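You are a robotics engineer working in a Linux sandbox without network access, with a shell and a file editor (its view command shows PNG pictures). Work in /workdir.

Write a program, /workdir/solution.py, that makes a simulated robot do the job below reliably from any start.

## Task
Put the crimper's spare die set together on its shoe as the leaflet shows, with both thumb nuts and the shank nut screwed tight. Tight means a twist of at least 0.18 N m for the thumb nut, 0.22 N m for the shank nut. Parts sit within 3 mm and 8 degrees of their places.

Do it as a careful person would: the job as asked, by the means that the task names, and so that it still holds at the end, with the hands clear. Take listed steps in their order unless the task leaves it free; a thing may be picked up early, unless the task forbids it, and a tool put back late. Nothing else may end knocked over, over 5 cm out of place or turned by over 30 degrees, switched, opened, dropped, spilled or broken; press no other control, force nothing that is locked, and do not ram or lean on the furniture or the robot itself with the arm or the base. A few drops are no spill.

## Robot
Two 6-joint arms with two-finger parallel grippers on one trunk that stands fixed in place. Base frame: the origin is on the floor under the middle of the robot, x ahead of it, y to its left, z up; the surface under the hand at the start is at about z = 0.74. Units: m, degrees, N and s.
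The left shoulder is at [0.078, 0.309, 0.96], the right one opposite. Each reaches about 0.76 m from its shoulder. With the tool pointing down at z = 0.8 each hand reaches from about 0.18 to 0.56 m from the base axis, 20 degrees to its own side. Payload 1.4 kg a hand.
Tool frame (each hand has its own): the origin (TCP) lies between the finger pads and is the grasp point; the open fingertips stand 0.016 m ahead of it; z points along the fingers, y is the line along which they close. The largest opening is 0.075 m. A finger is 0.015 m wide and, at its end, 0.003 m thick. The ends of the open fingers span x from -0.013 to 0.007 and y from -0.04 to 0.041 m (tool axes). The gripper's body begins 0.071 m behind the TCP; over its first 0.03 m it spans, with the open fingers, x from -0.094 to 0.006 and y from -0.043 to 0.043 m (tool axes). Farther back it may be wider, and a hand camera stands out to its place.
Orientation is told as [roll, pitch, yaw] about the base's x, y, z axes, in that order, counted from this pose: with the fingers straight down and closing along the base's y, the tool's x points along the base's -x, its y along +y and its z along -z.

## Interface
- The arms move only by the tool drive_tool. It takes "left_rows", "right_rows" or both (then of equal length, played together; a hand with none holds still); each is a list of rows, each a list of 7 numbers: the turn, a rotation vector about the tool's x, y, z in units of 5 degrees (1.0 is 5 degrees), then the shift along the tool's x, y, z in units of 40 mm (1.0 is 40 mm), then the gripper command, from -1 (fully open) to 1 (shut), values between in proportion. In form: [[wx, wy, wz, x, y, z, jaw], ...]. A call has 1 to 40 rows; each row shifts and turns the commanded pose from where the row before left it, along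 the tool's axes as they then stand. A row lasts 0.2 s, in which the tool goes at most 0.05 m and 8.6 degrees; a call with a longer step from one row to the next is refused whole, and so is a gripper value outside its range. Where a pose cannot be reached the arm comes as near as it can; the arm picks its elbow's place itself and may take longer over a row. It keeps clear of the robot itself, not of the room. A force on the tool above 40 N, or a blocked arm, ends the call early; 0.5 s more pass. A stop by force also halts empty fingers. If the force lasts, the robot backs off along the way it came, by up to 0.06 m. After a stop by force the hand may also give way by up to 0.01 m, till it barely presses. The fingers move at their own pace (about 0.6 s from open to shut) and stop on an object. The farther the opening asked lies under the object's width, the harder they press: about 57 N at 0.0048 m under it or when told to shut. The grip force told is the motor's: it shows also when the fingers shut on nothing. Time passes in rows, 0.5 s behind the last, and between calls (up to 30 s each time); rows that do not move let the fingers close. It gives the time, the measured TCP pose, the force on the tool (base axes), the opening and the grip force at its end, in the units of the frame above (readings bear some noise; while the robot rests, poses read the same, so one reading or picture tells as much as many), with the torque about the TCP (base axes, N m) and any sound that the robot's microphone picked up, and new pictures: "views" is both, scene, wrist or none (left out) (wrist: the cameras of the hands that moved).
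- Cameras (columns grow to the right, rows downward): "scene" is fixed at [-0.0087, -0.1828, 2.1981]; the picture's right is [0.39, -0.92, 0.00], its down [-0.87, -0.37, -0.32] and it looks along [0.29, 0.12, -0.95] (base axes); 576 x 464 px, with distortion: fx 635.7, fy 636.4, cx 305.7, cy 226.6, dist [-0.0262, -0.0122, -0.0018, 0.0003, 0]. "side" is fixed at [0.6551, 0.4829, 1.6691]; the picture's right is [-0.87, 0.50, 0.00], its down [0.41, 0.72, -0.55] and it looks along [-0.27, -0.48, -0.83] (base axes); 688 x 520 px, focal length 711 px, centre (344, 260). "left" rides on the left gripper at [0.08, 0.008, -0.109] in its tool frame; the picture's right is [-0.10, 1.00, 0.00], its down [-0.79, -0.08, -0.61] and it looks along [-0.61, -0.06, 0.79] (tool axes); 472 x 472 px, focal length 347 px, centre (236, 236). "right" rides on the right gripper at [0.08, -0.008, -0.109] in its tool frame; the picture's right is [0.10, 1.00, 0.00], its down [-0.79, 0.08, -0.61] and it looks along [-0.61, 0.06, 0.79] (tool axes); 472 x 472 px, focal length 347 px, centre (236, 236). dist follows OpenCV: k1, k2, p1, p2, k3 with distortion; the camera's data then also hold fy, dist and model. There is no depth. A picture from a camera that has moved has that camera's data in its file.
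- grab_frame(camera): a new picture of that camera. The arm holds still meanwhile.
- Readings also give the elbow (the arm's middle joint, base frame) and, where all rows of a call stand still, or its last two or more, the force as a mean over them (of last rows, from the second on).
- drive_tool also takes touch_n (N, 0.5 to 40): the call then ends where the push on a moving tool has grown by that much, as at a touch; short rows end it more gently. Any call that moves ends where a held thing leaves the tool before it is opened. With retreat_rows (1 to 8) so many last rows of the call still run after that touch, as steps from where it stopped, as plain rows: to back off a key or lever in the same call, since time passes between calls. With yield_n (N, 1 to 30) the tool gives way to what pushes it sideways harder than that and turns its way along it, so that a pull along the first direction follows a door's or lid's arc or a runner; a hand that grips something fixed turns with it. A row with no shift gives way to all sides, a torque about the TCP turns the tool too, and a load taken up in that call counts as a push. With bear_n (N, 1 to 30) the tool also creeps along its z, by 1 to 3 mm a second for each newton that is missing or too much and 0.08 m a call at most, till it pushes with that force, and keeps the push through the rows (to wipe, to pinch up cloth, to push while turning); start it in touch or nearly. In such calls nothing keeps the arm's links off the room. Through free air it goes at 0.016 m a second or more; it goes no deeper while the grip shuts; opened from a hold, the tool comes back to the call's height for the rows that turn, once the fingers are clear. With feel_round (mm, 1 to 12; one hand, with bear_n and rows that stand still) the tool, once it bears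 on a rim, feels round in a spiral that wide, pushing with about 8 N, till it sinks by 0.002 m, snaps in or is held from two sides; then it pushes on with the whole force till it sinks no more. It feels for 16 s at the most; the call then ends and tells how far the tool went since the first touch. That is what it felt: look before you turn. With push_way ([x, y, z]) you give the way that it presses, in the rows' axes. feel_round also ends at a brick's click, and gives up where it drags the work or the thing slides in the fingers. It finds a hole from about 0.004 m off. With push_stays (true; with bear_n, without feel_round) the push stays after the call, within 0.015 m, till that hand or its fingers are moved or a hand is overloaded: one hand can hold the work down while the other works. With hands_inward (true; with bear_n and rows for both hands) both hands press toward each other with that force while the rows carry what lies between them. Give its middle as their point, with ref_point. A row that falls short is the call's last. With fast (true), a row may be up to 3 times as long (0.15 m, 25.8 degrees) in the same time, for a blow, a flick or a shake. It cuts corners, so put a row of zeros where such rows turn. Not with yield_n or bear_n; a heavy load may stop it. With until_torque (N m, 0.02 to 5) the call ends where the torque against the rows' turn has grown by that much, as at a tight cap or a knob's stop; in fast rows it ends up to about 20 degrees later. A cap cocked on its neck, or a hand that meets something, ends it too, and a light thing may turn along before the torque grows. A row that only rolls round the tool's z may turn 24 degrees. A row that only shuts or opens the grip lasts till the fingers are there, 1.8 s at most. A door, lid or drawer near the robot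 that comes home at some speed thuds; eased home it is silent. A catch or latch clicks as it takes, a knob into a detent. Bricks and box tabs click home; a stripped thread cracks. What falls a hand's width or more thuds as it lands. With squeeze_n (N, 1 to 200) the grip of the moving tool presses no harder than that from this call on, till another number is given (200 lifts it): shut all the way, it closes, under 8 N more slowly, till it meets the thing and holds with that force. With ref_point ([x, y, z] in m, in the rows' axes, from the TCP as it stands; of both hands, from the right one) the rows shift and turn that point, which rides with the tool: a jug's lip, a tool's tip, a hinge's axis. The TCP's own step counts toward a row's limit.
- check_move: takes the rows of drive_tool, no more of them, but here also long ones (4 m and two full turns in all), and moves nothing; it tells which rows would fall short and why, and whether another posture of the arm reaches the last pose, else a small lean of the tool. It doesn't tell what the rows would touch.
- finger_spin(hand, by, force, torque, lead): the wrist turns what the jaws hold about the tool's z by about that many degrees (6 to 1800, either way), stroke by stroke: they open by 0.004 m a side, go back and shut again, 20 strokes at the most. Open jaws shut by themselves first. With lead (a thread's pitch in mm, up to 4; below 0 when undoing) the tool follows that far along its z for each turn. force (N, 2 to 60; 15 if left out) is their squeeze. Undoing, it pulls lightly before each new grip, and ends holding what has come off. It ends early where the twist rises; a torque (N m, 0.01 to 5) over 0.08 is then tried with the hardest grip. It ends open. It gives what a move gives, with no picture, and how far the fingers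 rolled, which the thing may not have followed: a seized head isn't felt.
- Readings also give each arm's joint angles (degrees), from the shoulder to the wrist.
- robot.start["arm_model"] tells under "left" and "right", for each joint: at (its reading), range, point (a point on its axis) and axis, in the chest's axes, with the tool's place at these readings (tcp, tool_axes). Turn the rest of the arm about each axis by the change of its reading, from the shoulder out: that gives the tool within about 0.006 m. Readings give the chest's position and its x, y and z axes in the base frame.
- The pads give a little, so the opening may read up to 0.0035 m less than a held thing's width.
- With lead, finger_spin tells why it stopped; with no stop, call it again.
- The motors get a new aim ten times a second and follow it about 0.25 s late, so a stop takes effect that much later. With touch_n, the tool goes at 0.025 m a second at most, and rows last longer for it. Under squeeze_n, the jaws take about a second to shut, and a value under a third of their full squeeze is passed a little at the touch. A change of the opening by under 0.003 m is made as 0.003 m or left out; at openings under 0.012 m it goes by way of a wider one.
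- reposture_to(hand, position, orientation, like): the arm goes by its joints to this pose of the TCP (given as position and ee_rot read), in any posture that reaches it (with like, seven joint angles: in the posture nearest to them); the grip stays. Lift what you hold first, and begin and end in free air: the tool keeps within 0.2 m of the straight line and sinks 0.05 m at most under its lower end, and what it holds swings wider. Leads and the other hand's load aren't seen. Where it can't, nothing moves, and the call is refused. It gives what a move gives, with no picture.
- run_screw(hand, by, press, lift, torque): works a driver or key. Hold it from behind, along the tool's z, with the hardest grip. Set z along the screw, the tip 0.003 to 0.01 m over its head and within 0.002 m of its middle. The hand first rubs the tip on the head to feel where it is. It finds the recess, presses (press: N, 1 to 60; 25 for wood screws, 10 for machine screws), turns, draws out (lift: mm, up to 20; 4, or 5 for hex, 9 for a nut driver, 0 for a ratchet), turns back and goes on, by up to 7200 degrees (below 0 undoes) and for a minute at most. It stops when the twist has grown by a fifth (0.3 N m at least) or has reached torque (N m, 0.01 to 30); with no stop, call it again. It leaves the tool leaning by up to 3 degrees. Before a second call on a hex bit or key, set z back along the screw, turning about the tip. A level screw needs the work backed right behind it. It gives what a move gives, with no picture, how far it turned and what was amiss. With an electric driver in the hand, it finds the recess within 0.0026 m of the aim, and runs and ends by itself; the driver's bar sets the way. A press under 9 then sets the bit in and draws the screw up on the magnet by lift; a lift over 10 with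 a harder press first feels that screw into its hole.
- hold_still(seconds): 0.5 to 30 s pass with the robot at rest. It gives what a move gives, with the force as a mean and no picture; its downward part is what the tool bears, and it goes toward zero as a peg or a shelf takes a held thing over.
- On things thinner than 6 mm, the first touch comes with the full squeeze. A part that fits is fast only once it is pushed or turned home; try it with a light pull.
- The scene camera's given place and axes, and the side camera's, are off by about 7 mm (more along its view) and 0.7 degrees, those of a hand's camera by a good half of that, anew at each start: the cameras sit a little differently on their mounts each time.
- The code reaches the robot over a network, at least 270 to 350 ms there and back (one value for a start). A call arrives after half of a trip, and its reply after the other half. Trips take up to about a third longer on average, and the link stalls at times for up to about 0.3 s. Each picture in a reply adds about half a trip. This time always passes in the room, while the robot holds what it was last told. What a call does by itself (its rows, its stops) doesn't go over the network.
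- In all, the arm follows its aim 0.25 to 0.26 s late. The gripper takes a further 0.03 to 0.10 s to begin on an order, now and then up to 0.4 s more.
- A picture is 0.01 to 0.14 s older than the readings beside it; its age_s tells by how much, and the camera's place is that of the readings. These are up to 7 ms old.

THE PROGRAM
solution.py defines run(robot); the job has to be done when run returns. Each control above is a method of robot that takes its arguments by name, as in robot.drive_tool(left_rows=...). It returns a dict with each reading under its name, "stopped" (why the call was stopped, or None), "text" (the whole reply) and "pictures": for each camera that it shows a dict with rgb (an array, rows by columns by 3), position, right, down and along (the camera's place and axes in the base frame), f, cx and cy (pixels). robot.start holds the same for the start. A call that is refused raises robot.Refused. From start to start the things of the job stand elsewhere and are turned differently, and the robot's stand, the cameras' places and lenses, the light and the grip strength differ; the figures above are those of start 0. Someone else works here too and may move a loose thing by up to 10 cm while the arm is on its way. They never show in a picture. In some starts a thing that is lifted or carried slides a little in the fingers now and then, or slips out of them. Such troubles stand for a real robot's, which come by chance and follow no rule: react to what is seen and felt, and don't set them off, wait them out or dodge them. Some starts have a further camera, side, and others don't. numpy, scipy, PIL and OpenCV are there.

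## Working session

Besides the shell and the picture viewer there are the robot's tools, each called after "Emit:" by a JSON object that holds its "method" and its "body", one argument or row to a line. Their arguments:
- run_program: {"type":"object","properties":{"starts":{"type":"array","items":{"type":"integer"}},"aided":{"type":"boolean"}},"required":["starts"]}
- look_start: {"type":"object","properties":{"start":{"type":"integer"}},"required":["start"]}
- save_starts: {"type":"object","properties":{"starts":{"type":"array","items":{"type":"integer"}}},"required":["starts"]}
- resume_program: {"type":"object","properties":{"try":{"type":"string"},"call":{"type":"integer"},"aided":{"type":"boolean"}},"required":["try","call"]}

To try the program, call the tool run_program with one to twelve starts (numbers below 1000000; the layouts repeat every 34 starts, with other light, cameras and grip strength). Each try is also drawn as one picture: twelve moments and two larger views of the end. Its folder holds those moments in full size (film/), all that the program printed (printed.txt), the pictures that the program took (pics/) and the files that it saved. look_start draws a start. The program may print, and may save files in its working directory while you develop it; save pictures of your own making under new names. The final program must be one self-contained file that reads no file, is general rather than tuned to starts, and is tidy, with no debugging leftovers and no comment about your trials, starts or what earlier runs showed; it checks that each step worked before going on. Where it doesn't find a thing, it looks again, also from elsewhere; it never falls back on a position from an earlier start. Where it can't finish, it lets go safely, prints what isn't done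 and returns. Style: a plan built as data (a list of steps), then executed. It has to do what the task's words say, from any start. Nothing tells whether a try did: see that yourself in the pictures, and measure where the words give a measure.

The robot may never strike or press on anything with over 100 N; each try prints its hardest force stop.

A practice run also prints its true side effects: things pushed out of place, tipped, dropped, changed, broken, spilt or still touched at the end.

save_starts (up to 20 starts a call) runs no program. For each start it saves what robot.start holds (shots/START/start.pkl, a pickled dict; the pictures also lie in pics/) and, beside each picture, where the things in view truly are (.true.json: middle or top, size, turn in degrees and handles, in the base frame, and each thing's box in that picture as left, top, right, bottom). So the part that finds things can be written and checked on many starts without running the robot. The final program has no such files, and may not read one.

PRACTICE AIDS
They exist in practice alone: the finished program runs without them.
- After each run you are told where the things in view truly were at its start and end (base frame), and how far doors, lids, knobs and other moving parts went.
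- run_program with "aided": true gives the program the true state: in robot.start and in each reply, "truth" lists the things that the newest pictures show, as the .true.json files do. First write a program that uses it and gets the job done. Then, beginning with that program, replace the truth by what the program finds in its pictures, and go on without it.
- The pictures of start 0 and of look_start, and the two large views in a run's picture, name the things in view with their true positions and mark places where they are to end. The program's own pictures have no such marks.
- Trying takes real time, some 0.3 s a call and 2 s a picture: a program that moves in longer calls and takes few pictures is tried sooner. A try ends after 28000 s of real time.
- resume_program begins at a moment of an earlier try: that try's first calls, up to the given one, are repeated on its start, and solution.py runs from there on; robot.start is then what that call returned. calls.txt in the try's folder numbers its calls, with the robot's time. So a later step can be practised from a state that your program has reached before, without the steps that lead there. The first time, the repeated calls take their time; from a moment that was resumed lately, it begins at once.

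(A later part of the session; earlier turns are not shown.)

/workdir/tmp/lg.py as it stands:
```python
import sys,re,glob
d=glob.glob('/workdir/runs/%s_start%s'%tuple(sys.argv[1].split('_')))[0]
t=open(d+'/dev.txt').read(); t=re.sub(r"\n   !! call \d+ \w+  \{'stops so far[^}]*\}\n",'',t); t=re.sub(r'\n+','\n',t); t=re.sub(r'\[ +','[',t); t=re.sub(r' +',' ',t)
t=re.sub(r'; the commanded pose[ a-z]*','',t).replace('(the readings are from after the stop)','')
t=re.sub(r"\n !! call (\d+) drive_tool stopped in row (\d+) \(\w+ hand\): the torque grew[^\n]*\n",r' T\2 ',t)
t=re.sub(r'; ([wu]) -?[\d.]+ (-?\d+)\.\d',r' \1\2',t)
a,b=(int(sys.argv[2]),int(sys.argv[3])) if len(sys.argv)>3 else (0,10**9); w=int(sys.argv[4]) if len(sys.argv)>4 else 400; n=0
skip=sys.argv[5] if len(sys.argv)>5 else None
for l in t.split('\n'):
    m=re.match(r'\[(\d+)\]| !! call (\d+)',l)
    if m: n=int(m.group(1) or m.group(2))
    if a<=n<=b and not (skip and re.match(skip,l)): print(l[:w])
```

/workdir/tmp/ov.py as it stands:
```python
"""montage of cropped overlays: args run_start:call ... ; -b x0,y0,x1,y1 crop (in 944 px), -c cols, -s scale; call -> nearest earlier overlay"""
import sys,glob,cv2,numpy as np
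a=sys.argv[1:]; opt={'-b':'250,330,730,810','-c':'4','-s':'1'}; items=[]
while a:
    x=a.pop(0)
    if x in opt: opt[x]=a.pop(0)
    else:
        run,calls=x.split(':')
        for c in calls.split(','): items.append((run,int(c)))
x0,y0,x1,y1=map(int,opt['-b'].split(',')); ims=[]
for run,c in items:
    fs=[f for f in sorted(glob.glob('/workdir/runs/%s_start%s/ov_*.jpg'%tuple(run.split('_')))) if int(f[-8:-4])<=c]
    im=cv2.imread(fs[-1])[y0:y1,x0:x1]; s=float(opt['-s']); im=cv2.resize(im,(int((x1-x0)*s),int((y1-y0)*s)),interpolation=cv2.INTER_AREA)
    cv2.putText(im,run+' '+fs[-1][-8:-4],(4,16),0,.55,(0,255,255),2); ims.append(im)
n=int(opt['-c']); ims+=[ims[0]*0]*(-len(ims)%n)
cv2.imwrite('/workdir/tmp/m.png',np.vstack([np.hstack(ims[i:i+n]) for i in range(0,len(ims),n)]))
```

Emit:
{"method": "run_program", "body": {
  "starts": [350,351,352,353,354,355,356,357,358,359,360,361],
  "aided": true
}}

```text
start 350: the program ran to its end; ended at 3350 s after 1187 calls; force stops 0; side effects: none; picture: runs/044_start350/film.png
truly, at the start (base frame, m): die block middle [0.582, -0.034, 0.751], turned -173.0 degrees; die clamp middle [0.383, -0.139, 0.745], turned 114.0 degrees; guide pillar middle [0.38, 0.259, 0.794], turned -60.0 degrees; die spring middle [0.531, 0.158, 0.762], turned -74.0 degrees; die clamp middle [0.306, -0.303, 0.745], turned -109.0 degrees; guide pillar middle [0.424, 0.18, 0.794], turned -60.0 degrees; die spring middle [0.582, 0.114, 0.762], turned 40.0 degrees; strip stop pin middle [0.608, 0.245, 0.753], turned -154.0 degrees; punch plate middle [0.61, -0.368, 0.757], turned -20.0 degrees; curling punch middle [0.577, 0.037, 0.763], turned 163.0 degrees; thumb nut middle [0.287, -0.12, 0.747], turned 116.0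 degrees; thumb nut middle [0.313, -0.246, 0.747], turned 4.0 degrees; shank nut middle [0.486, -0.22, 0.765], turned 166.0 degrees; die parts board middle [0.429, -0.324, 0.744], turned -90.0 degrees; pin holder middle [0.367, 0.2, 0.754], turned -60.0 degrees; plate rest middle [0.569, -0.27, 0.747], turned -82.0 degrees
truly, at the end (base frame, m): die block middle [0.487, -0.03, 0.769], turned 90.0 degrees; die clamp middle [0.487, 0.0, 0.769], turned 90.0 degrees; guide pillar middle [0.488, -0.106, 0.79], turned 43.0 degrees; die spring middle [0.487, -0.106, 0.786], turned 41.0 degrees; die clamp middle [0.487, -0.061, 0.769], turned -90.0 degrees; guide pillar middle [0.488, 0.046, 0.79], turned 81.0 degrees; die spring middle [0.487, 0.045, 0.786], turned 46.0 degrees; strip stop pin middle [0.45, -0.03, 0.764], turned -18.0 degrees; punch plate middle [0.489, -0.031, 0.819], turned 90.0 degrees; curling punch middle [0.489, -0.03, 0.815], turned 100.0 degrees; thumb nut middle [0.487, 0.001, 0.787], turned 178.0 degrees; thumb nut middle [0.487, -0.061, 0.787], turned -93.0 degrees; shank nut middle [0.489, -0.031, 0.848], turned -118.0 degrees
[91] die block in its pocket: the right arm stopped: the held thing was let fall
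[221] thumb nut tight on the left stud: the left arm stopped: the held thing was let fall
[250] thumb nut tight on the left stud: the left arm stopped: the held thing was let fall
[274] thumb nut tight on the left stud: the thumb nut has slipped
[319] thumb nut tight on the left stud: the left arm stopped: the held thing was let fall
[408] thumb nut tight on the right stud: the right arm stopped: the held thing was let fall
[436] stop pin in the front hole: the left arm stopped: the held thing was let fall
[525] pillar in the left hole: the left arm stopped: the held thing was let fall
[605] pillar in the right hole: the left arm stopped: the held thing was let fall
[689] spring over the left pillar: the left arm stopped: the held thing was let fall
[813] spring over the left pillar: the left arm stopped: the held thing was let fall
[846] spring over the right pillar: the left arm stopped: the held thing was let fall
[1026] punch plate on the pillars: the punch plate has slipped
[1030] punch plate on the pillars: the right arm stopped: the held thing was let fall
[1075] punch through the boss: the punch is not where it was
[1134] shank nut tight on the boss: the right arm stopped: the held thing was let fall
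[1149] shank nut tight on the boss: the left arm stopped: out of reach
cpu 1528

start 351: the program ran to its end; ended at 2992 s after 1076 calls; force stops 0; side effects: none; picture: runs/044_start351/film.png
truly, at the start (base frame, m): die block middle [0.642, 0.076, 0.751], turned 126.0 degrees; die clamp middle [0.499, -0.178, 0.753], turned -57.0 degrees; guide pillar middle [0.435, 0.355, 0.794], turned -54.0 degrees; die spring middle [0.426, 0.164, 0.762], turned -11.0 degrees; die clamp middle [0.362, -0.193, 0.745], turned 36.0 degrees; guide pillar middle [0.487, 0.282, 0.794], turned -54.0 degrees; die spring middle [0.675, 0.379, 0.762], turned -42.0 degrees; strip stop pin middle [0.56, -0.038, 0.753], turned 29.0 degrees; punch plate middle [0.544, -0.324, 0.75], turned -170.0 degrees; curling punch middle [0.369, 0.047, 0.763], turned 133.0 degrees; thumb nut middle [0.442, 0.088, 0.747], turned -92.0 degrees; thumb nut middle [0.391, -0.337, 0.747], turned -138.0 degrees; shank nut middle [0.359, -0.049, 0.757], turned 17.0 degrees; pin holder middle [0.429, 0.296, 0.754], turned -54.0 degrees; die parts board middle [0.491, -0.177, 0.744], turned -93.0 degrees
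truly, at the end (base frame, m): die block middle [0.537, 0.07, 0.769], turned -89.0 degrees; die clamp middle [0.537, 0.101, 0.769], turned -88.0 degrees; guide pillar middle [0.537, -0.006, 0.79], turned -136.0 degrees; die clamp middle [0.536, 0.039, 0.769], turned -90.0 degrees; guide pillar middle [0.537, 0.146, 0.79], turned -82.0 degrees; die spring middle [0.537, -0.006, 0.786], turned -128.0 degrees; strip stop pin middle [0.5, 0.07, 0.764], turned -141.0 degrees; punch plate middle [0.537, 0.071, 0.819], turned -90.0 degrees; curling punch middle [0.538, 0.071, 0.815], turned -138.0 degrees; thumb nut middle [0.537, 0.039, 0.787], turned 76.0 degrees; shank nut middle [0.537, 0.071, 0.848], turned 89.0 degrees
[122] clamp on the left stud: the left arm stopped: the held thing was let fall
[175] thumb nut tight on the left stud: the left arm stopped: the held thing was let fall
[292] thumb nut tight on the right stud: the right arm stopped: the held thing was let fall
[409] stop pin in the front hole: the right arm stopped: the held thing was let fall
[420] stop pin in the front hole: the stop pin is not where it was
[533] pillar in the left hole: the left arm stopped: the held thing was let fall
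[800] pillar in the right hole: the left arm stopped: the held thing was let fall
[1007] shank nut tight on the boss: the left arm stopped: the held thing was let fall
[1030] shank nut tight on the boss: the shank nut has slipped
cpu 1396

start 352: the program ran to its end; ended at 2983 s after 1039 calls; force stops 0; side effects: none; picture: runs/044_start352/film.png
truly, at the start (base frame, m): die block middle [0.586, -0.236, 0.759], turned -152.0 degrees; die clamp middle [0.47, 0.105, 0.745], turned 167.0 degrees; guide pillar middle [0.67, 0.346, 0.794], turned -94.0 degrees; die spring middle [0.395, 0.156, 0.762], turned 149.0 degrees; die clamp middle [0.393, -0.235, 0.745], turned 101.0 degrees; guide pillar middle [0.663, 0.256, 0.794], turned -94.0 degrees; die spring middle [0.518, 0.344, 0.762], turned -132.0 degrees; strip stop pin middle [0.509, 0.15, 0.753], turned 122.0 degrees; punch plate middle [0.671, -0.082, 0.759], turned -109.0 degrees; curling punch middle [0.447, 0.01, 0.763], turned 177.0 degrees; thumb nut middle [0.473, 0.05, 0.747], turned -26.0 degrees; thumb nut middle [0.404, -0.159, 0.747], turned -86.0 degrees; shank nut middle [0.499, -0.103, 0.765], turned 78.0 degrees; pin holder middle [0.626, 0.304, 0.754], turned -94.0 degrees; die parts board middle [0.518, -0.177, 0.744], turned -95.0 degrees
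truly, at the end (base frame, m): 
[53] die block in its pocket: the right arm stopped: the held thing was let fall
[175] clamp on the right stud: the left arm stopped: the held thing was let fall
[280] clamp on the right stud: the clamp does not go in
[336] clamp on the right stud: the left arm stopped: the held thing was let fall
[360] clamp on the right stud: the punch plate has slipped
[382] clamp on the right stud: the clamp is not where it was
[418] clamp on the right stud: the clamp is not where it was
[558] thumb nut tight on the right stud: the left arm stopped: the held thing was let fall
[789] punch plate on the pillars: the left arm stopped: the held thing was let fall
[811] punch plate on the pillars: the punch plate is not where it was
[834] punch plate on the pillars: the punch plate is not between the fingers
[845] punch plate on the pillars: the punch plate is not where it was
[866] punch plate on the pillars: the punch plate is not between the fingers
[887] punch plate on the pillars: the punch plate is not where it was
[909] punch plate on the pillars: the punch plate is not between the fingers
[922] punch plate on the pillars: the punch plate is not where it was
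[935] punch plate on the pillars: the punch plate is not where it was
[951] punch plate on the pillars: the punch plate is not where it was
[984] punch plate on the pillars: the punch plate is not between the fingers
[1005] punch plate on the pillars: the punch plate is not between the fingers
[1016] punch plate on the pillars: the punch plate is not where it was
[1036] punch plate on the pillars: the punch plate is not between the fingers
[1036] Stopped, because the punch plate is not between the fingers.  Not done: punch plate on the pillars; punch through the boss; shank nut tight on the boss.
cpu 1130

start 353: the program ran to its end; ended at 1715 s after 784 calls; force stops 0; side effects: none; picture: runs/044_start353/film.png
truly, at the start (base frame, m): die block middle [0.292, -0.31, 0.751], turned -156.0 degrees; die clamp middle [0.397, -0.151, 0.745], turned 171.0 degrees; guide pillar middle [0.444, 0.321, 0.794], turned -58.0 degrees; die spring middle [0.581, -0.115, 0.762], turned 155.0 degrees; die clamp middle [0.29, -0.162, 0.745], turned -1.0 degrees; guide pillar middle [0.492, 0.245, 0.794], turned -58.0 degrees; die spring middle [0.588, 0.019, 0.762], turned 113.0 degrees; strip stop pin middle [0.44, 0.125, 0.753], turned -87.0 degrees; punch plate middle [0.455, -0.459, 0.756], turned -129.0 degrees; curling punch middle [0.506, 0.279, 0.763], turned 110.0 degrees; thumb nut middle [0.349, 0.106, 0.747], turned 155.0 degrees; thumb nut middle [0.292, -0.366, 0.747], turned 12.0 degrees; shank nut middle [0.363, -0.277, 0.765], turned 157.0 degrees; die parts board middle [0.429, -0.307, 0.744], turned -99.0 degrees; pin holder middle [0.434, 0.262, 0.754], turned -58.0 degrees; plate rest middle [0.567, -0.295, 0.747], turned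 -90.0 degrees
truly, at the end (base frame, m): die block middle [0.487, -0.03, 0.769], turned -90.0 degrees; guide pillar middle [0.487, -0.106, 0.79], turned 69.0 degrees; die spring middle [0.487, -0.105, 0.786], turned 81.0 degrees; guide pillar middle [0.487, 0.046, 0.79], turned -101.0 degrees; die spring middle [0.488, 0.047, 0.786], turned 84.0 degrees; strip stop pin middle [0.45, -0.03, 0.764], turned -60.0 degrees; punch plate middle [0.488, -0.029, 0.819], turned 90.0 degrees; curling punch middle [0.488, -0.029, 0.815], turned 96.0 degrees; thumb nut middle [0.487, 0.001, 0.787], turned -119.0 degrees; thumb nut middle [0.487, -0.061, 0.787], turned -48.0 degrees; shank nut middle [0.488, -0.029, 0.848], turned 165.0 degrees
[78] clamp on the left stud: the right arm stopped: the held thing was let fall
[171] thumb nut tight on the left stud: the right arm stopped: the held thing was let fall
[201] thumb nut tight on the left stud: the left arm stopped: the held thing was let fall
[284] stop pin in the front hole: the left arm stopped: the held thing was let fall
[337] pillar in the left hole: the left arm stopped: the held thing was let fall
[391] pillar in the right hole: the left arm stopped: the held thing was let fall
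[422] pillar in the right hole: the left arm stopped: the held thing was let fall
[498] spring over the left pillar: the right arm stopped: the held thing was let fall
[577] punch plate on the pillars: the right arm stopped: the held thing was let fall
[637] punch through the boss: the left arm stopped: the held thing was let fall
[721] shank nut tight on the boss: the left arm stopped: the held thing was let fall
cpu 575

start 354: the program ran to its end; ended at 3645 s after 1026 calls; force stops 0; side effects: none; picture: runs/044_start354/film.png
truly, at the start (base frame, m): die block middle [0.314, -0.082, 0.751], turned -131.0 degrees; die clamp middle [0.532, 0.155, 0.745], turned 59.0 degrees; guide pillar middle [0.492, 0.325, 0.794], turned -90.0 degrees; die spring middle [0.766, 0.34, 0.762], turned 121.0 degrees; die clamp middle [0.351, -0.006, 0.745], turned 13.0 degrees; guide pillar middle [0.492, 0.235, 0.794], turned -90.0 degrees; die spring middle [0.576, 0.254, 0.762], turned -95.0 degrees; strip stop pin middle [0.366, 0.318, 0.753], turned 159.0 degrees; punch plate middle [0.645, -0.35, 0.76], turned 4.0 degrees; curling punch middle [0.303, 0.003, 0.763], turned -126.0 degrees; thumb nut middle [0.57, 0.053, 0.747], turned 130.0 degrees; thumb nut middle [0.38, -0.396, 0.747], turned -133.0 degrees; shank nut middle [0.59, -0.113, 0.757], turned 168.0 degrees; die parts board middle [0.422, -0.245, 0.744], turned -90.0 degrees; pin holder middle [0.452, 0.28, 0.754], turned -90.0 degrees; plate rest middle [0.564, -0.312, 0.747], turned -70.0 degrees
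truly, at the end (base frame, m): die block middle [0.487, 0.02, 0.769], turned -90.0 degrees; die clamp middle [0.487, -0.011, 0.769], turned 90.0 degrees; guide pillar middle [0.487, -0.056, 0.789], turned -150.0 degrees; die spring middle [0.766, 0.34, 0.762], turned 121.0 degrees; die clamp middle [0.487, 0.052, 0.769], turned 91.0 degrees; guide pillar middle [0.487, 0.096, 0.789], turned -150.0 degrees; die spring middle [0.487, 0.097, 0.786], turned -170.0 degrees; strip stop pin middle [0.45, 0.02, 0.764], turned 162.0 degrees; punch plate middle [0.645, -0.35, 0.76], turned 4.0 degrees; curling punch middle [0.303, 0.003, 0.763], turned -126.0 degrees; thumb nut middle [0.487, 0.051, 0.787], turned 93.0 degrees; thumb nut middle [0.487, -0.011, 0.787], turned -179.0 degrees; shank nut middle [0.59, -0.113, 0.757], turned 168.0 degrees
[198] die block in its pocket: the left arm stopped: stopped in row 5 (left hand): the held thing left the tool; the commanded pose is now the measured one
[224] die block in its pocket: the right arm stopped: the held thing was let fall
[272] clamp on the left stud: the clamp is not where it was
[321] clamp on the left stud: the left arm stopped: the held thing was let fall
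[1023] Stopped, because the spring is not to be found.  Not done: spring over the right pillar; punch plate on the pillars; punch through the boss; shank nut tight on the boss.
cpu 1980

start 355: the program ran to its end; ended at 2916 s after 970 calls; force stops 0; side effects: none; picture: runs/044_start355/film.png
truly, at the start (base frame, m): die block middle [0.48, -0.264, 0.759], turned 83.0 degrees; die clamp middle [0.431, 0.063, 0.745], turned 135.0 degrees; guide pillar middle [0.612, 0.377, 0.794], turned -60.0 degrees; die spring middle [0.678, 0.056, 0.762], turned 23.0 degrees; die clamp middle [0.711, -0.318, 0.745], turned -159.0 degrees; guide pillar middle [0.657, 0.299, 0.794], turned -60.0 degrees; die spring middle [0.393, 0.292, 0.762], turned -43.0 degrees; strip stop pin middle [0.414, 0.171, 0.753], turned 103.0 degrees; punch plate middle [0.498, -0.058, 0.756], turned -177.0 degrees; curling punch middle [0.48, 0.279, 0.763], turned 123.0 degrees; thumb nut middle [0.449, -0.159, 0.755], turned -4.0 degrees; thumb nut middle [0.395, -0.226, 0.747], turned -97.0 degrees; shank nut middle [0.412, -0.306, 0.757], turned -122.0 degrees; die parts board middle [0.522, -0.195, 0.744], turned -90.0 degrees; pin holder middle [0.6, 0.318, 0.754], turned -60.0 degrees; plate rest middle [0.667, -0.195, 0.747], turned -90.0 degrees
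truly, at the end (base frame, m): die block middle [0.587, 0.07, 0.769], turned 89.0 degrees; die clamp middle [0.587, 0.101, 0.769], turned 89.0 degrees; guide pillar middle [0.587, -0.006, 0.789], turned -20.0 degrees; die spring middle [0.587, -0.005, 0.786], turned 77.0 degrees; die clamp middle [0.587, 0.039, 0.769], turned 91.0 degrees; guide pillar middle [0.587, 0.146, 0.789], turned -28.0 degrees; die spring middle [0.587, 0.146, 0.786], turned -163.0 degrees; strip stop pin middle [0.55, 0.07, 0.764], turned -118.0 degrees; punch plate middle [0.548, -0.082, 0.754], turned 180.0 degrees; curling punch middle [0.48, 0.279, 0.763], turned 123.0 degrees; thumb nut middle [0.587, 0.101, 0.787], turned 115.0 degrees; thumb nut middle [0.587, 0.039, 0.787], turned -135.0 degrees; shank nut middle [0.412, -0.306, 0.757], turned -122.0 degrees
[67] die block in its pocket: the right arm stopped: the held thing was let fall
[132] clamp on the left stud: the left arm does not reach
[135] clamp on the left stud: the left arm stopped: the held thing was let fall
[198] clamp on the right stud: the right arm stopped: the held thing was let fall
[236] clamp on the right stud: the right arm stopped: the held thing was let fall
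[317] thumb nut tight on the left stud: the thumb nut is not where it was
[343] thumb nut tight on the left stud: the left arm stopped: the held thing was let fall
[407] thumb nut tight on the right stud: the left arm stopped: the held thing was let fall
[513] pillar in the left hole: the left arm stopped: the held thing was let fall
[515] pillar in the left hole: the left arm stopped: stopped in row 4 (left hand): the held thing left the tool; the commanded pose is now the measured one
[543] pillar in the right hole: the left arm stopped: the held thing was let fall
[637] spring over the left pillar: the spring has slipped
[739] punch plate on the pillars: the right arm stopped: the held thing was let fall
[757] punch plate on the pillars: the punch plate is not between the fingers
[766] punch plate on the pillars: the punch plate is not where it was
[789] punch plate on the pillars: the punch plate is not between the fingers
[808] punch plate on the pillars: the punch plate is not between the fingers
[827] punch plate on the pillars: the punch plate is not between the fingers
[846] punch plate on the pillars: the punch plate is not between the fingers
[862] punch plate on the pillars: the punch plate is not between the fingers
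[878] punch plate on the pillars: the punch plate is not between the fingers
[899] punch plate on the pillars: the punch plate is not between the fingers
[916] punch plate on the pillars: the punch plate is not between the fingers
[924] punch plate on the pillars: the punch plate is not where it was
[932] punch plate on the pillars: the punch plate is not where it was
[940] punch plate on the pillars: the punch plate is not where it was
[948] punch plate on the pillars: the punch plate is not where it was
[967] punch plate on the pillars: the punch plate is not between the fingers
[967] Stopped, because the punch plate is not between the fingers.  Not done: punch plate on the pillars; punch through the boss; shank nut tight on the boss.
cpu 1366

start 356: the program ran to its end; ended at 2094 s after 621 calls; force stops 0; side effects: none; picture: runs/044_start356/film.png
truly, at the start (base frame, m): die block middle [0.285, -0.239, 0.751], turned -23.0 degrees; die clamp middle [0.311, -0.014, 0.745], turned -71.0 degrees; guide pillar middle [0.496, 0.254, 0.794], turned -92.0 degrees; die spring middle [0.345, 0.167, 0.762], turned 59.0 degrees; die clamp middle [0.332, -0.138, 0.745], turned -70.0 degrees; guide pillar middle [0.493, 0.164, 0.794], turned -92.0 degrees; die spring middle [0.519, 0.357, 0.762], turned 14.0 degrees; strip stop pin middle [0.549, 0.277, 0.753], turned 47.0 degrees; punch plate middle [0.568, -0.244, 0.764], turned -72.0 degrees; curling punch middle [0.42, 0.352, 0.763], turned -123.0 degrees; thumb nut middle [0.569, 0.059, 0.747], turned -67.0 degrees; thumb nut middle [0.466, -0.209, 0.755], turned -77.0 degrees; shank nut middle [0.326, -0.435, 0.757], turned 160.0 degrees; die parts board middle [0.405, -0.292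, 0.744], turned -88.0 degrees; plate rest middle [0.581, -0.287, 0.747], turned -81.0 degrees; pin holder middle [0.455, 0.21, 0.754], turned -92.0 degrees
truly, at the end (base frame, m): die block middle [0.487, -0.03, 0.769], turned 90.0 degrees; die clamp middle [0.487, 0.001, 0.769], turned -91.0 degrees; guide pillar middle [0.496, 0.254, 0.794], turned -92.0 degrees; die spring middle [0.345, 0.167, 0.762], turned 59.0 degrees; die clamp middle [0.487, -0.062, 0.769], turned -82.0 degrees; guide pillar middle [0.493, 0.164, 0.794], turned -92.0 degrees; die spring middle [0.519, 0.357, 0.762], turned 14.0 degrees; strip stop pin middle [0.447, -0.03, 0.771], turned 46.0 degrees; punch plate middle [0.568, -0.244, 0.764], turned -72.0 degrees; curling punch middle [0.42, 0.352, 0.763], turned -123.0 degrees; thumb nut middle [0.487, 0.001, 0.787], turned -115.0 degrees; thumb nut middle [0.487, -0.061, 0.787], turned -10.0 degrees; shank nut middle [0.326, -0.435, 0.757], turned 160.0 degrees
[57] die block in its pocket: the left arm stopped: the held thing was let fall
[119] clamp on the left stud: the right arm stopped: the held thing was let fall
[263] thumb nut tight on the right stud: the right arm stopped: the held thing was let fall
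[292] thumb nut tight on the right stud: the right arm stopped: the held thing was let fall
[453] stop pin in the front hole: the left arm stopped: the held thing was let fall
[483] stop pin in the front hole: the stop pin is not where it was
[618] Stopped, because the stop pin is not to be found.  Not done: stop pin in the front hole; pillar in the left hole; pillar in the right hole; spring over the left pillar; spring over the right pillar; punch plate on the pillars; punch through the boss; shank nut tight on the boss.
cpu 1187

start 357: the program ran to its end; ended at 3521 s after 877 calls; force stops 0; side effects: none; picture: runs/044_start357/film.png
truly, at the start (base frame, m): die block middle [0.457, -0.112, 0.756], turned 59.0 degrees; die clamp middle [0.269, -0.245, 0.753], turned -164.0 degrees; guide pillar middle [0.346, 0.288, 0.794], turned -88.0 degrees; die spring middle [0.515, 0.15, 0.762], turned -80.0 degrees; die clamp middle [0.668, -0.3, 0.745], turned -12.0 degrees; guide pillar middle [0.349, 0.198, 0.794], turned -88.0 degrees; die spring middle [0.452, 0.337, 0.762], turned 61.0 degrees; strip stop pin middle [0.241, 0.089, 0.753], turned 7.0 degrees; punch plate middle [0.52, -0.36, 0.75], turned -178.0 degrees; curling punch middle [0.409, 0.408, 0.763], turned 34.0 degrees; thumb nut middle [0.274, -0.07, 0.747], turned -164.0 degrees; thumb nut middle [0.429, -0.427, 0.747], turned 9.0 degrees; shank nut middle [0.327, 0.025, 0.757], turned 5.0 degrees; pin holder middle [0.308, 0.241, 0.754], turned -88.0 degrees; die parts board middle [0.329, -0.233, 0.744], turned -81.0 degrees; plate rest middle [0.517, -0.245, 0.747], turned -90.0 degrees
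truly, at the end (base frame, m): die block middle [0.437, 0.02, 0.769], turned 90.0 degrees; die clamp middle [0.438, 0.051, 0.769], turned 90.0 degrees; guide pillar middle [0.438, -0.056, 0.79], turned -58.0 degrees; die spring middle [0.436, 0.097, 0.786], turned -102.0 degrees; die clamp middle [0.438, -0.011, 0.769], turned 90.0 degrees; guide pillar middle [0.437, 0.097, 0.79], turned 120.0 degrees; die spring middle [0.437, -0.056, 0.786], turned 3.0 degrees; strip stop pin middle [0.4, 0.02, 0.764], turned 94.0 degrees; punch plate middle [0.443, 0.02, 0.841], turned -91.0 degrees; curling punch middle [0.409, 0.408, 0.763], turned 34.0 degrees; thumb nut middle [0.437, 0.051, 0.787], turned 168.0 degrees; thumb nut middle [0.437, -0.011, 0.787], turned 104.0 degrees; shank nut middle [0.327, 0.025, 0.757], turned 5.0 degrees; pin holder middle [0.308, 0.241, 0.754], turned -88.0 degrees
[57] die block in its pocket: the right arm stopped: the held thing was let fall
[140] clamp on the left stud: the left arm stopped: the held thing was let fall
[149] clamp on the left stud: the clamp is not where it was
[201] clamp on the right stud: the right arm stopped: the held thing was let fall
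[312] stop pin in the front hole: the right arm stopped: the held thing was let fall
[393] pillar in the right hole: the left arm stopped: the held thing was let fall
[489] spring over the right pillar: the left arm stopped: the held thing was let fall
[521] punch plate on the pillars: the right arm stopped: the held thing was let fall
[562] punch plate on the pillars: the punch plate is not where it was
[629] punch plate on the pillars: the punch plate is not where it was
[695] punch plate on the pillars: the punch plate is not where it was
[874] Stopped, because the punch plate is not to be found.  Not done: punch plate on the pillars; punch through the boss; shank nut tight on the boss.
cpu 2086

start 358: the program ran to its end; ended at 1637 s after 661 calls; force stops 0; side effects: none; picture: runs/044_start358/film.png
truly, at the start (base frame, m): die block middle [0.279, -0.167, 0.756], turned 130.0 degrees; die clamp middle [0.303, -0.234, 0.753], turned -124.0 degrees; guide pillar middle [0.455, 0.339, 0.794], turned -107.0 degrees; die spring middle [0.537, 0.145, 0.762], turned -158.0 degrees; die clamp middle [0.532, -0.131, 0.745], turned -95.0 degrees; guide pillar middle [0.429, 0.253, 0.794], turned -107.0 degrees; die spring middle [0.537, -0.008, 0.762], turned -10.0 degrees; strip stop pin middle [0.598, 0.334, 0.753], turned 68.0 degrees; punch plate middle [0.604, -0.283, 0.754], turned 171.0 degrees; curling punch middle [0.287, 0.131, 0.763], turned 166.0 degrees; thumb nut middle [0.311, 0.009, 0.747], turned 110.0 degrees; thumb nut middle [0.293, -0.105, 0.747], turned 167.0 degrees; shank nut middle [0.236, -0.268, 0.757], turned -41.0 degrees; die parts board middle [0.369, -0.25, 0.744], turned -93.0 degrees; pin holder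 middle [0.404, 0.307, 0.754], turned -107.0 degrees; plate rest middle [0.538, -0.283, 0.747], turned -96.0 degrees
truly, at the end (base frame, m): die block middle [0.437, 0.02, 0.769], turned -90.0 degrees; die clamp middle [0.437, -0.011, 0.769], turned -90.0 degrees; guide pillar middle [0.437, -0.056, 0.79], turned 48.0 degrees; die spring middle [0.437, 0.097, 0.786], turned -51.0 degrees; die clamp middle [0.437, 0.051, 0.769], turned -90.0 degrees; guide pillar middle [0.437, 0.096, 0.79], turned -84.0 degrees; die spring middle [0.437, -0.056, 0.786], turned 113.0 degrees; strip stop pin middle [0.4, 0.02, 0.764], turned 43.0 degrees; punch plate middle [0.437, 0.021, 0.819], turned -90.0 degrees; curling punch middle [0.437, 0.021, 0.815], turned -72.0 degrees; thumb nut middle [0.437, 0.051, 0.787], turned 177.0 degrees; shank nut middle [0.437, 0.021, 0.848], turned -129.0 degrees
[36] die block in its pocket: the left arm stopped: out of reach
[116] clamp on the right stud: the right arm stopped: the held thing was let fall
[180] thumb nut tight on the left stud: the left arm stopped: the held thing was let fall
[305] pillar in the left hole: the left arm stopped: the held thing was let fall
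[338] pillar in the right hole: the left arm stopped: the held thing was let fall
[364] pillar in the right hole: the right arm stopped: stopped in row 5 (right hand): the held thing left the tool; the commanded pose is now the measured one
[455] spring over the right pillar: the right arm stopped: the held thing was let fall
[592] shank nut tight on the boss: the shank nut is not where it was
[601] shank nut tight on the boss: the shank nut is not where it was
[622] shank nut tight on the boss: the right arm stopped: the held thing was let fall
cpu 659

start 359: the program ran to its end; ended at 1555 s after 716 calls; force stops 0; side effects: none; picture: runs/044_start359/film.png
truly, at the start (base frame, m): die block middle [0.239, -0.138, 0.751], turned 97.0 degrees; die clamp middle [0.286, 0.056, 0.745], turned -54.0 degrees; guide pillar middle [0.424, 0.316, 0.794], turned -94.0 degrees; die spring middle [0.494, 0.209, 0.762], turned 44.0 degrees; die clamp middle [0.282, -0.316, 0.75], turned 29.0 degrees; guide pillar middle [0.418, 0.226, 0.794], turned -94.0 degrees; die spring middle [0.597, 0.396, 0.762], turned 67.0 degrees; strip stop pin middle [0.333, 0.054, 0.753], turned -161.0 degrees; punch plate middle [0.569, -0.273, 0.76], turned 19.0 degrees; curling punch middle [0.516, 0.31, 0.763], turned -86.0 degrees; thumb nut middle [0.324, 0.145, 0.747], turned -49.0 degrees; thumb nut middle [0.323, -0.023, 0.747], turned 174.0 degrees; shank nut middle [0.269, -0.043, 0.757], turned -17.0 degrees; pin holder middle [0.381, 0.274, 0.754], turned -94.0 degrees; die parts board middle [0.372, -0.245, 0.744], turned -90.0 degrees; plate rest middle [0.526, -0.257, 0.747], turned -88.0 degrees
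truly, at the end (base frame, m): die block middle [0.437, 0.02, 0.769], turned 90.0 degrees; die clamp middle [0.436, 0.052, 0.769], turned -90.0 degrees; guide pillar middle [0.437, -0.056, 0.789], turned -41.0 degrees; die spring middle [0.437, 0.097, 0.786], turned -51.0 degrees; die clamp middle [0.437, -0.011, 0.769], turned 90.0 degrees; guide pillar middle [0.437, 0.096, 0.789], turned -105.0 degrees; die spring middle [0.437, -0.056, 0.786], turned -115.0 degrees; strip stop pin middle [0.4, 0.02, 0.764], turned -138.0 degrees; punch plate middle [0.437, 0.021, 0.819], turned 90.0 degrees; curling punch middle [0.438, 0.021, 0.815], turned -91.0 degrees; thumb nut middle [0.437, -0.011, 0.787], turned -109.0 degrees; thumb nut middle [0.437, 0.051, 0.787], turned 103.0 degrees; shank nut middle [0.437, 0.021, 0.848], turned 147.0 degrees
[51] die block in its pocket: the left arm stopped: the held thing was let fall
[192] clamp on the right stud: the right arm stopped: the held thing was let fall
[382] pillar in the right hole: the left arm stopped: the held thing was let fall
[445] spring over the left pillar: the left arm stopped: the held thing was let fall
[518] spring over the right pillar: the left arm stopped: the held thing was let fall
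[650] shank nut tight on the boss: the right arm stopped: the held thing was let fall
cpu 513

start 360: the program ran to its end; ended at 2314 s after 896 calls; force stops 0; side effects: none; picture: runs/044_start360/film.png
truly, at the start (base frame, m): die block middle [0.349, -0.338, 0.751], turned -64.0 degrees; die clamp middle [0.404, -0.059, 0.745], turned 108.0 degrees; guide pillar middle [0.57, 0.239, 0.794], turned -108.0 degrees; die spring middle [0.378, 0.287, 0.762], turned 6.0 degrees; die clamp middle [0.445, -0.204, 0.753], turned 122.0 degrees; guide pillar middle [0.542, 0.154, 0.794], turned -108.0 degrees; die spring middle [0.71, 0.246, 0.762], turned 96.0 degrees; strip stop pin middle [0.428, 0.0, 0.753], turned -88.0 degrees; punch plate middle [0.617, -0.316, 0.764], turned -80.0 degrees; curling punch middle [0.37, 0.119, 0.763], turned -1.0 degrees; thumb nut middle [0.62, -0.023, 0.747], turned -74.0 degrees; thumb nut middle [0.362, -0.144, 0.747], turned -53.0 degrees; shank nut middle [0.404, -0.424, 0.757], turned 57.0 degrees; pin holder middle [0.518, 0.209, 0.754], turned -108.0 degrees; die parts board middle [0.469, -0.306, 0.744], turned -93.0 degrees; plate rest middle [0.631, -0.331, 0.747], turned -69.0 degrees
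truly, at the end (base frame, m): die block middle [0.537, -0.03, 0.769], turned -90.0 degrees; die clamp middle [0.536, 0.0, 0.769], turned 90.0 degrees; guide pillar middle [0.537, -0.106, 0.79], turned 101.0 degrees; die spring middle [0.536, -0.106, 0.786], turned -129.0 degrees; die clamp middle [0.536, -0.062, 0.769], turned -90.0 degrees; guide pillar middle [0.537, 0.046, 0.789], turned 145.0 degrees; die spring middle [0.537, 0.047, 0.786], turned 17.0 degrees; strip stop pin middle [0.5, -0.03, 0.764], turned -44.0 degrees; punch plate middle [0.537, -0.029, 0.819], turned -90.0 degrees; curling punch middle [0.537, -0.029, 0.815], turned -6.0 degrees; thumb nut middle [0.537, 0.001, 0.787], turned -30.0 degrees; thumb nut middle [0.537, -0.061, 0.787], turned -137.0 degrees; shank nut middle [0.537, -0.029, 0.848], turned 176.0 degrees
[175] thumb nut tight on the left stud: the right arm stopped: the held thing was let fall
[212] thumb nut tight on the right stud: the right arm stopped: the held thing was let fall
[331] pillar in the left hole: the left arm stopped: the held thing was let fall
[365] pillar in the left hole: the left arm stopped: the held thing was let fall
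[455] pillar in the left hole: the right arm stopped: the held thing was let fall
[623] spring over the right pillar: the spring does not go in
[690] punch plate on the pillars: the right arm stopped: the held thing was let fall
[716] punch plate on the pillars: the punch plate has slipped
[759] punch plate on the pillars: the right arm stopped: the held thing was let fall
[827] punch through the boss: the left arm stopped: the held thing was let fall
[860] shank nut tight on the boss: the right arm stopped: the held thing was let fall
cpu 1060

start 361: the program ran to its end; ended at 2351 s after 780 calls; force stops 0; side effects: none; picture: runs/044_start361/film.png
truly, at the start (base frame, m): die block middle [0.335, 0.166, 0.751], turned 141.0 degrees; die clamp middle [0.466, -0.348, 0.745], turned 105.0 degrees; guide pillar middle [0.442, 0.38, 0.794], turned -94.0 degrees; die spring middle [0.517, 0.32, 0.762], turned -75.0 degrees; die clamp middle [0.454, -0.233, 0.751], turned -70.0 degrees; guide pillar middle [0.436, 0.291, 0.794], turned -94.0 degrees; die spring middle [0.511, 0.487, 0.762], turned -9.0 degrees; strip stop pin middle [0.484, 0.447, 0.753], turned 133.0 degrees; punch plate middle [0.585, -0.173, 0.757], turned -151.0 degrees; curling punch middle [0.273, 0.216, 0.763], turned 148.0 degrees; thumb nut middle [0.281, 0.004, 0.747], turned -106.0 degrees; thumb nut middle [0.439, -0.043, 0.755], turned 173.0 degrees; shank nut middle [0.361, -0.119, 0.765], turned 81.0 degrees; pin holder middle [0.399, 0.338, 0.754], turned -94.0 degrees; die parts board middle [0.372, -0.145, 0.744], turned -90.0 degrees; plate rest middle [0.521, -0.118, 0.747], turned -96.0 degrees
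truly, at the end (base frame, m): die block middle [0.437, 0.12, 0.769], turned 90.0 degrees; die clamp middle [0.436, 0.089, 0.769], turned -90.0 degrees; guide pillar middle [0.436, 0.044, 0.79], turned 146.0 degrees; die spring middle [0.436, 0.196, 0.786], turned 73.0 degrees; die clamp middle [0.437, 0.151, 0.769], turned -90.0 degrees; guide pillar middle [0.437, 0.196, 0.79], turned -102.0 degrees; die spring middle [0.436, 0.044, 0.786], turned 134.0 degrees; strip stop pin middle [0.4, 0.12, 0.764], turned 168.0 degrees; punch plate middle [0.437, 0.12, 0.819], turned -91.0 degrees; curling punch middle [0.431, 0.147, 0.831], turned -174.0 degrees; thumb nut middle [0.437, 0.089, 0.787], turned 143.0 degrees; thumb nut middle [0.437, 0.151, 0.787], turned 131.0 degrees; shank nut middle [0.371, -0.12, 0.765], turned -5.0 degrees; pin holder middle [0.399, 0.338, 0.754], turned -94.0 degrees
[73] clamp on the left stud: the right arm stopped: the held thing was let fall
[191] thumb nut tight on the right stud: the left arm stopped: the held thing was let fall
[245] stop pin in the front hole: the left arm stopped: the held thing was let fall
[386] pillar in the right hole: the left arm stopped: the held thing was let fall
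[409] spring over the left pillar: the left arm stopped: the held thing was let fall
[513] spring over the right pillar: the left arm stopped: the held thing was let fall
[632] punch through the boss: the left arm stopped: the held thing was let fall
[777] Stopped, because the punch is not to be found.  Not done: punch through the boss; shank nut tight on the boss.
cpu 1249
```

```bash
cd /workdir; grep -a -c DROP runs/044_*/dev.txt | awk -F: '{s+=$2} END{print s" drops"}'; grep -a -c SHOVE runs/044_*/dev.txt | tr '\n' ' '; echo; python tmp/lg.py 044_354 0 1100 160 | grep -a "spring" | head -20; python tmp/lg.py 044_352 785 870 260 'weak|extra' | head -24; echo; python tmp/lg.py 044_355 735 830 260 'weak|extra' | head -20
```

```text
87 drops
runs/044_start350/dev.txt:0 runs/044_start351/dev.txt:7 runs/044_start352/dev.txt:3 runs/044_start353/dev.txt:0 runs/044_start354/dev.txt:0 runs/044_start355/dev.txt:0 runs/044_start356/dev.txt:0 runs/044_start357/dev.txt:0 runs/044_start358/dev.txt:0 runs/044_start359/dev.txt:0 runs/044_start360/dev.txt:0 runs/044_start361/dev.txt:0 
[27] FOUND spring 0.67/0.67 at [0.579, 0.251, 0.761] tilt 0 
[101] weak spring 0.45/0.61 at [0.775, 0.331, 0.76] tilt 0 
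[111] weak spring 0.47/0.63 at [0.775, 0.333, 0.76] tilt 0 
[121] weak spring 0.51/0.64 at [0.772, 0.333, 0.76] tilt 0 sits 201.2 -18.1 41.3; 
[583] weak spring 0.48/0.65 at [0.777, 0.327, 0.76] tilt 0 
[605] weak spring 0.49/0.65 at [0.775, 0.328, 0.76] tilt 0 
[615] weak spring 0.51/0.65 at [0.77, 0.331, 0.761] tilt 0 
[625] weak spring 0.45/0.60 at [0.772, 0.332, 0.761] tilt 0 sits 181.7 -23.4 0.4; 
[691] t=2296 PICK spring left direct tilt 20 cost 0.2 opening 44.0; 
[728] weak spring 0.54/0.65 at [0.772, 0.331, 0.762] tilt 0 
[768] weak spring 0.44/0.59 at [0.77, 0.33, 0.761] tilt 0 
[788] weak spring 0.47/0.63 at [0.776, 0.328, 0.76] tilt 0 
[798] weak spring 0.51/0.64 at [0.771, 0.33, 0.76] tilt 0 
[808] weak spring 0.51/0.64 at [0.771, 0.331, 0.761] tilt 0 sits 0.5 0.4 0.6; sits 0.5 1.3 0.4; 
[874] done: spring over the left pillar
[878] weak spring 0.58/0.69 at [0.77, 0.332, 0.762] tilt 0 
[901] weak spring 0.51/0.68 at [0.775, 0.328, 0.76] tilt 0 
[920] weak spring 0.49/0.62 at [0.772, 0.331, 0.761] tilt 0 
[940] weak spring 0.47/0.63 at [0.775, 0.328, 0.76] tilt 0 
[950] weak spring 0.51/0.64 at [0.77, 0.33, 0.76] tilt 0 
[785] place direct cost 1.0 drop 0 width 19.6 slid [0.1 0.2 -0.3 -0.6 0.2 -0.8]; 
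[789] t=2053 DROP punch plate [0.59 0.07 0.87] width 0.0; 
[789] punch plate on the pillars: the left arm stopped: the held thing was let fall
[796] FOUND punch plate 0.70/0.70 at [0.649, 0.072, 0.758] tilt 0 sits 66.9 -60.7 2.2; 
[803] t=2103 PICK punch plate left direct tilt 40 cost 4.0 opening 38.4; 
[811] punch plate on the pillars: the punch plate is not where it was
sits 66.6 -60.8 1.9; 
[819] t=2165 PICK punch plate left direct tilt 45 cost 6.9 opening 38.4; 
[834] punch plate on the pillars: the punch plate is not between the fingers
sits 67.0 -60.9 2.0; 
[842] t=2243 PICK punch plate left direct tilt 45 cost 6.8 opening 31.4; 
[845] punch plate on the pillars: the punch plate is not where it was
sits 67.0 -60.9 2.1; 
[853] t=2302 PICK punch plate left direct tilt 50 cost 9.5 opening 31.4; 
[866] punch plate on the pillars: the punch plate is not between the fingers
sits 63.6 -59.1 4.1; 

[737] place direct cost 3.1 drop 0 width 19.7 slid [-1.1 0.1 -0.1 0.7 0.1 1.6]; 
[739] t=2023 DROP punch plate [0.6 -0.02 0.9 ] width 0.0; 
[739] punch plate on the pillars: the right arm stopped: the held thing was let fall
[744] weak punch plate 0.56/0.56 at [0.548, -0.079, 0.761] tilt 32 
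[744] FOUND punch plate 0.64/0.64 at [0.548, -0.079, 0.761] tilt 33 sits 158.0 -56.3 94.1; 
[746] t=2041 PICK punch plate right direct tilt 27 cost 4.1 opening 38.4; 
[757] punch plate on the pillars: the punch plate is not between the fingers
sits 158.0 -56.3 94.2; 
[762] t=2092 PICK punch plate left direct tilt 22 cost 2.8 opening 38.4; 
[766] FORGOT punch plate; 
[766] punch plate on the pillars: the punch plate is not where it was
[771] FOUND punch plate 0.65/0.65 at [0.548, -0.079, 0.761] tilt 33 sits 158.0 -56.4 94.1; 
[773] t=2152 PICK punch plate left direct tilt 17 cost 4.9 opening 38.4; 
[789] punch plate on the pillars: the punch plate is not between the fingers
sits 158.0 -56.3 94.1; 
[794] t=2219 PICK punch plate right direct tilt 32 cost 6.3 opening 38.4; 
[808] punch plate on the pillars: the punch plate is not between the fingers
sits 158.0 -56.3 94.2; 
[813] t=2268 PICK punch plate left direct tilt 47 cost 6.2 opening 38.4; 
[827] punch plate on the pillars: the punch plate is not between the fingers
```

```bash
cd /workdir && python tmp/ov.py 044_352:800,830,862 044_355:750,755,786 044_356:480,483 044_357:560,562 044_361:640,645 -c 4 -s 0.62; ls runs/044_start354/ov_* | head -3
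```

```text
runs/044_start354/ov_0005.jpg
runs/044_start354/ov_0007.jpg
runs/044_start354/ov_0009.jpg
```

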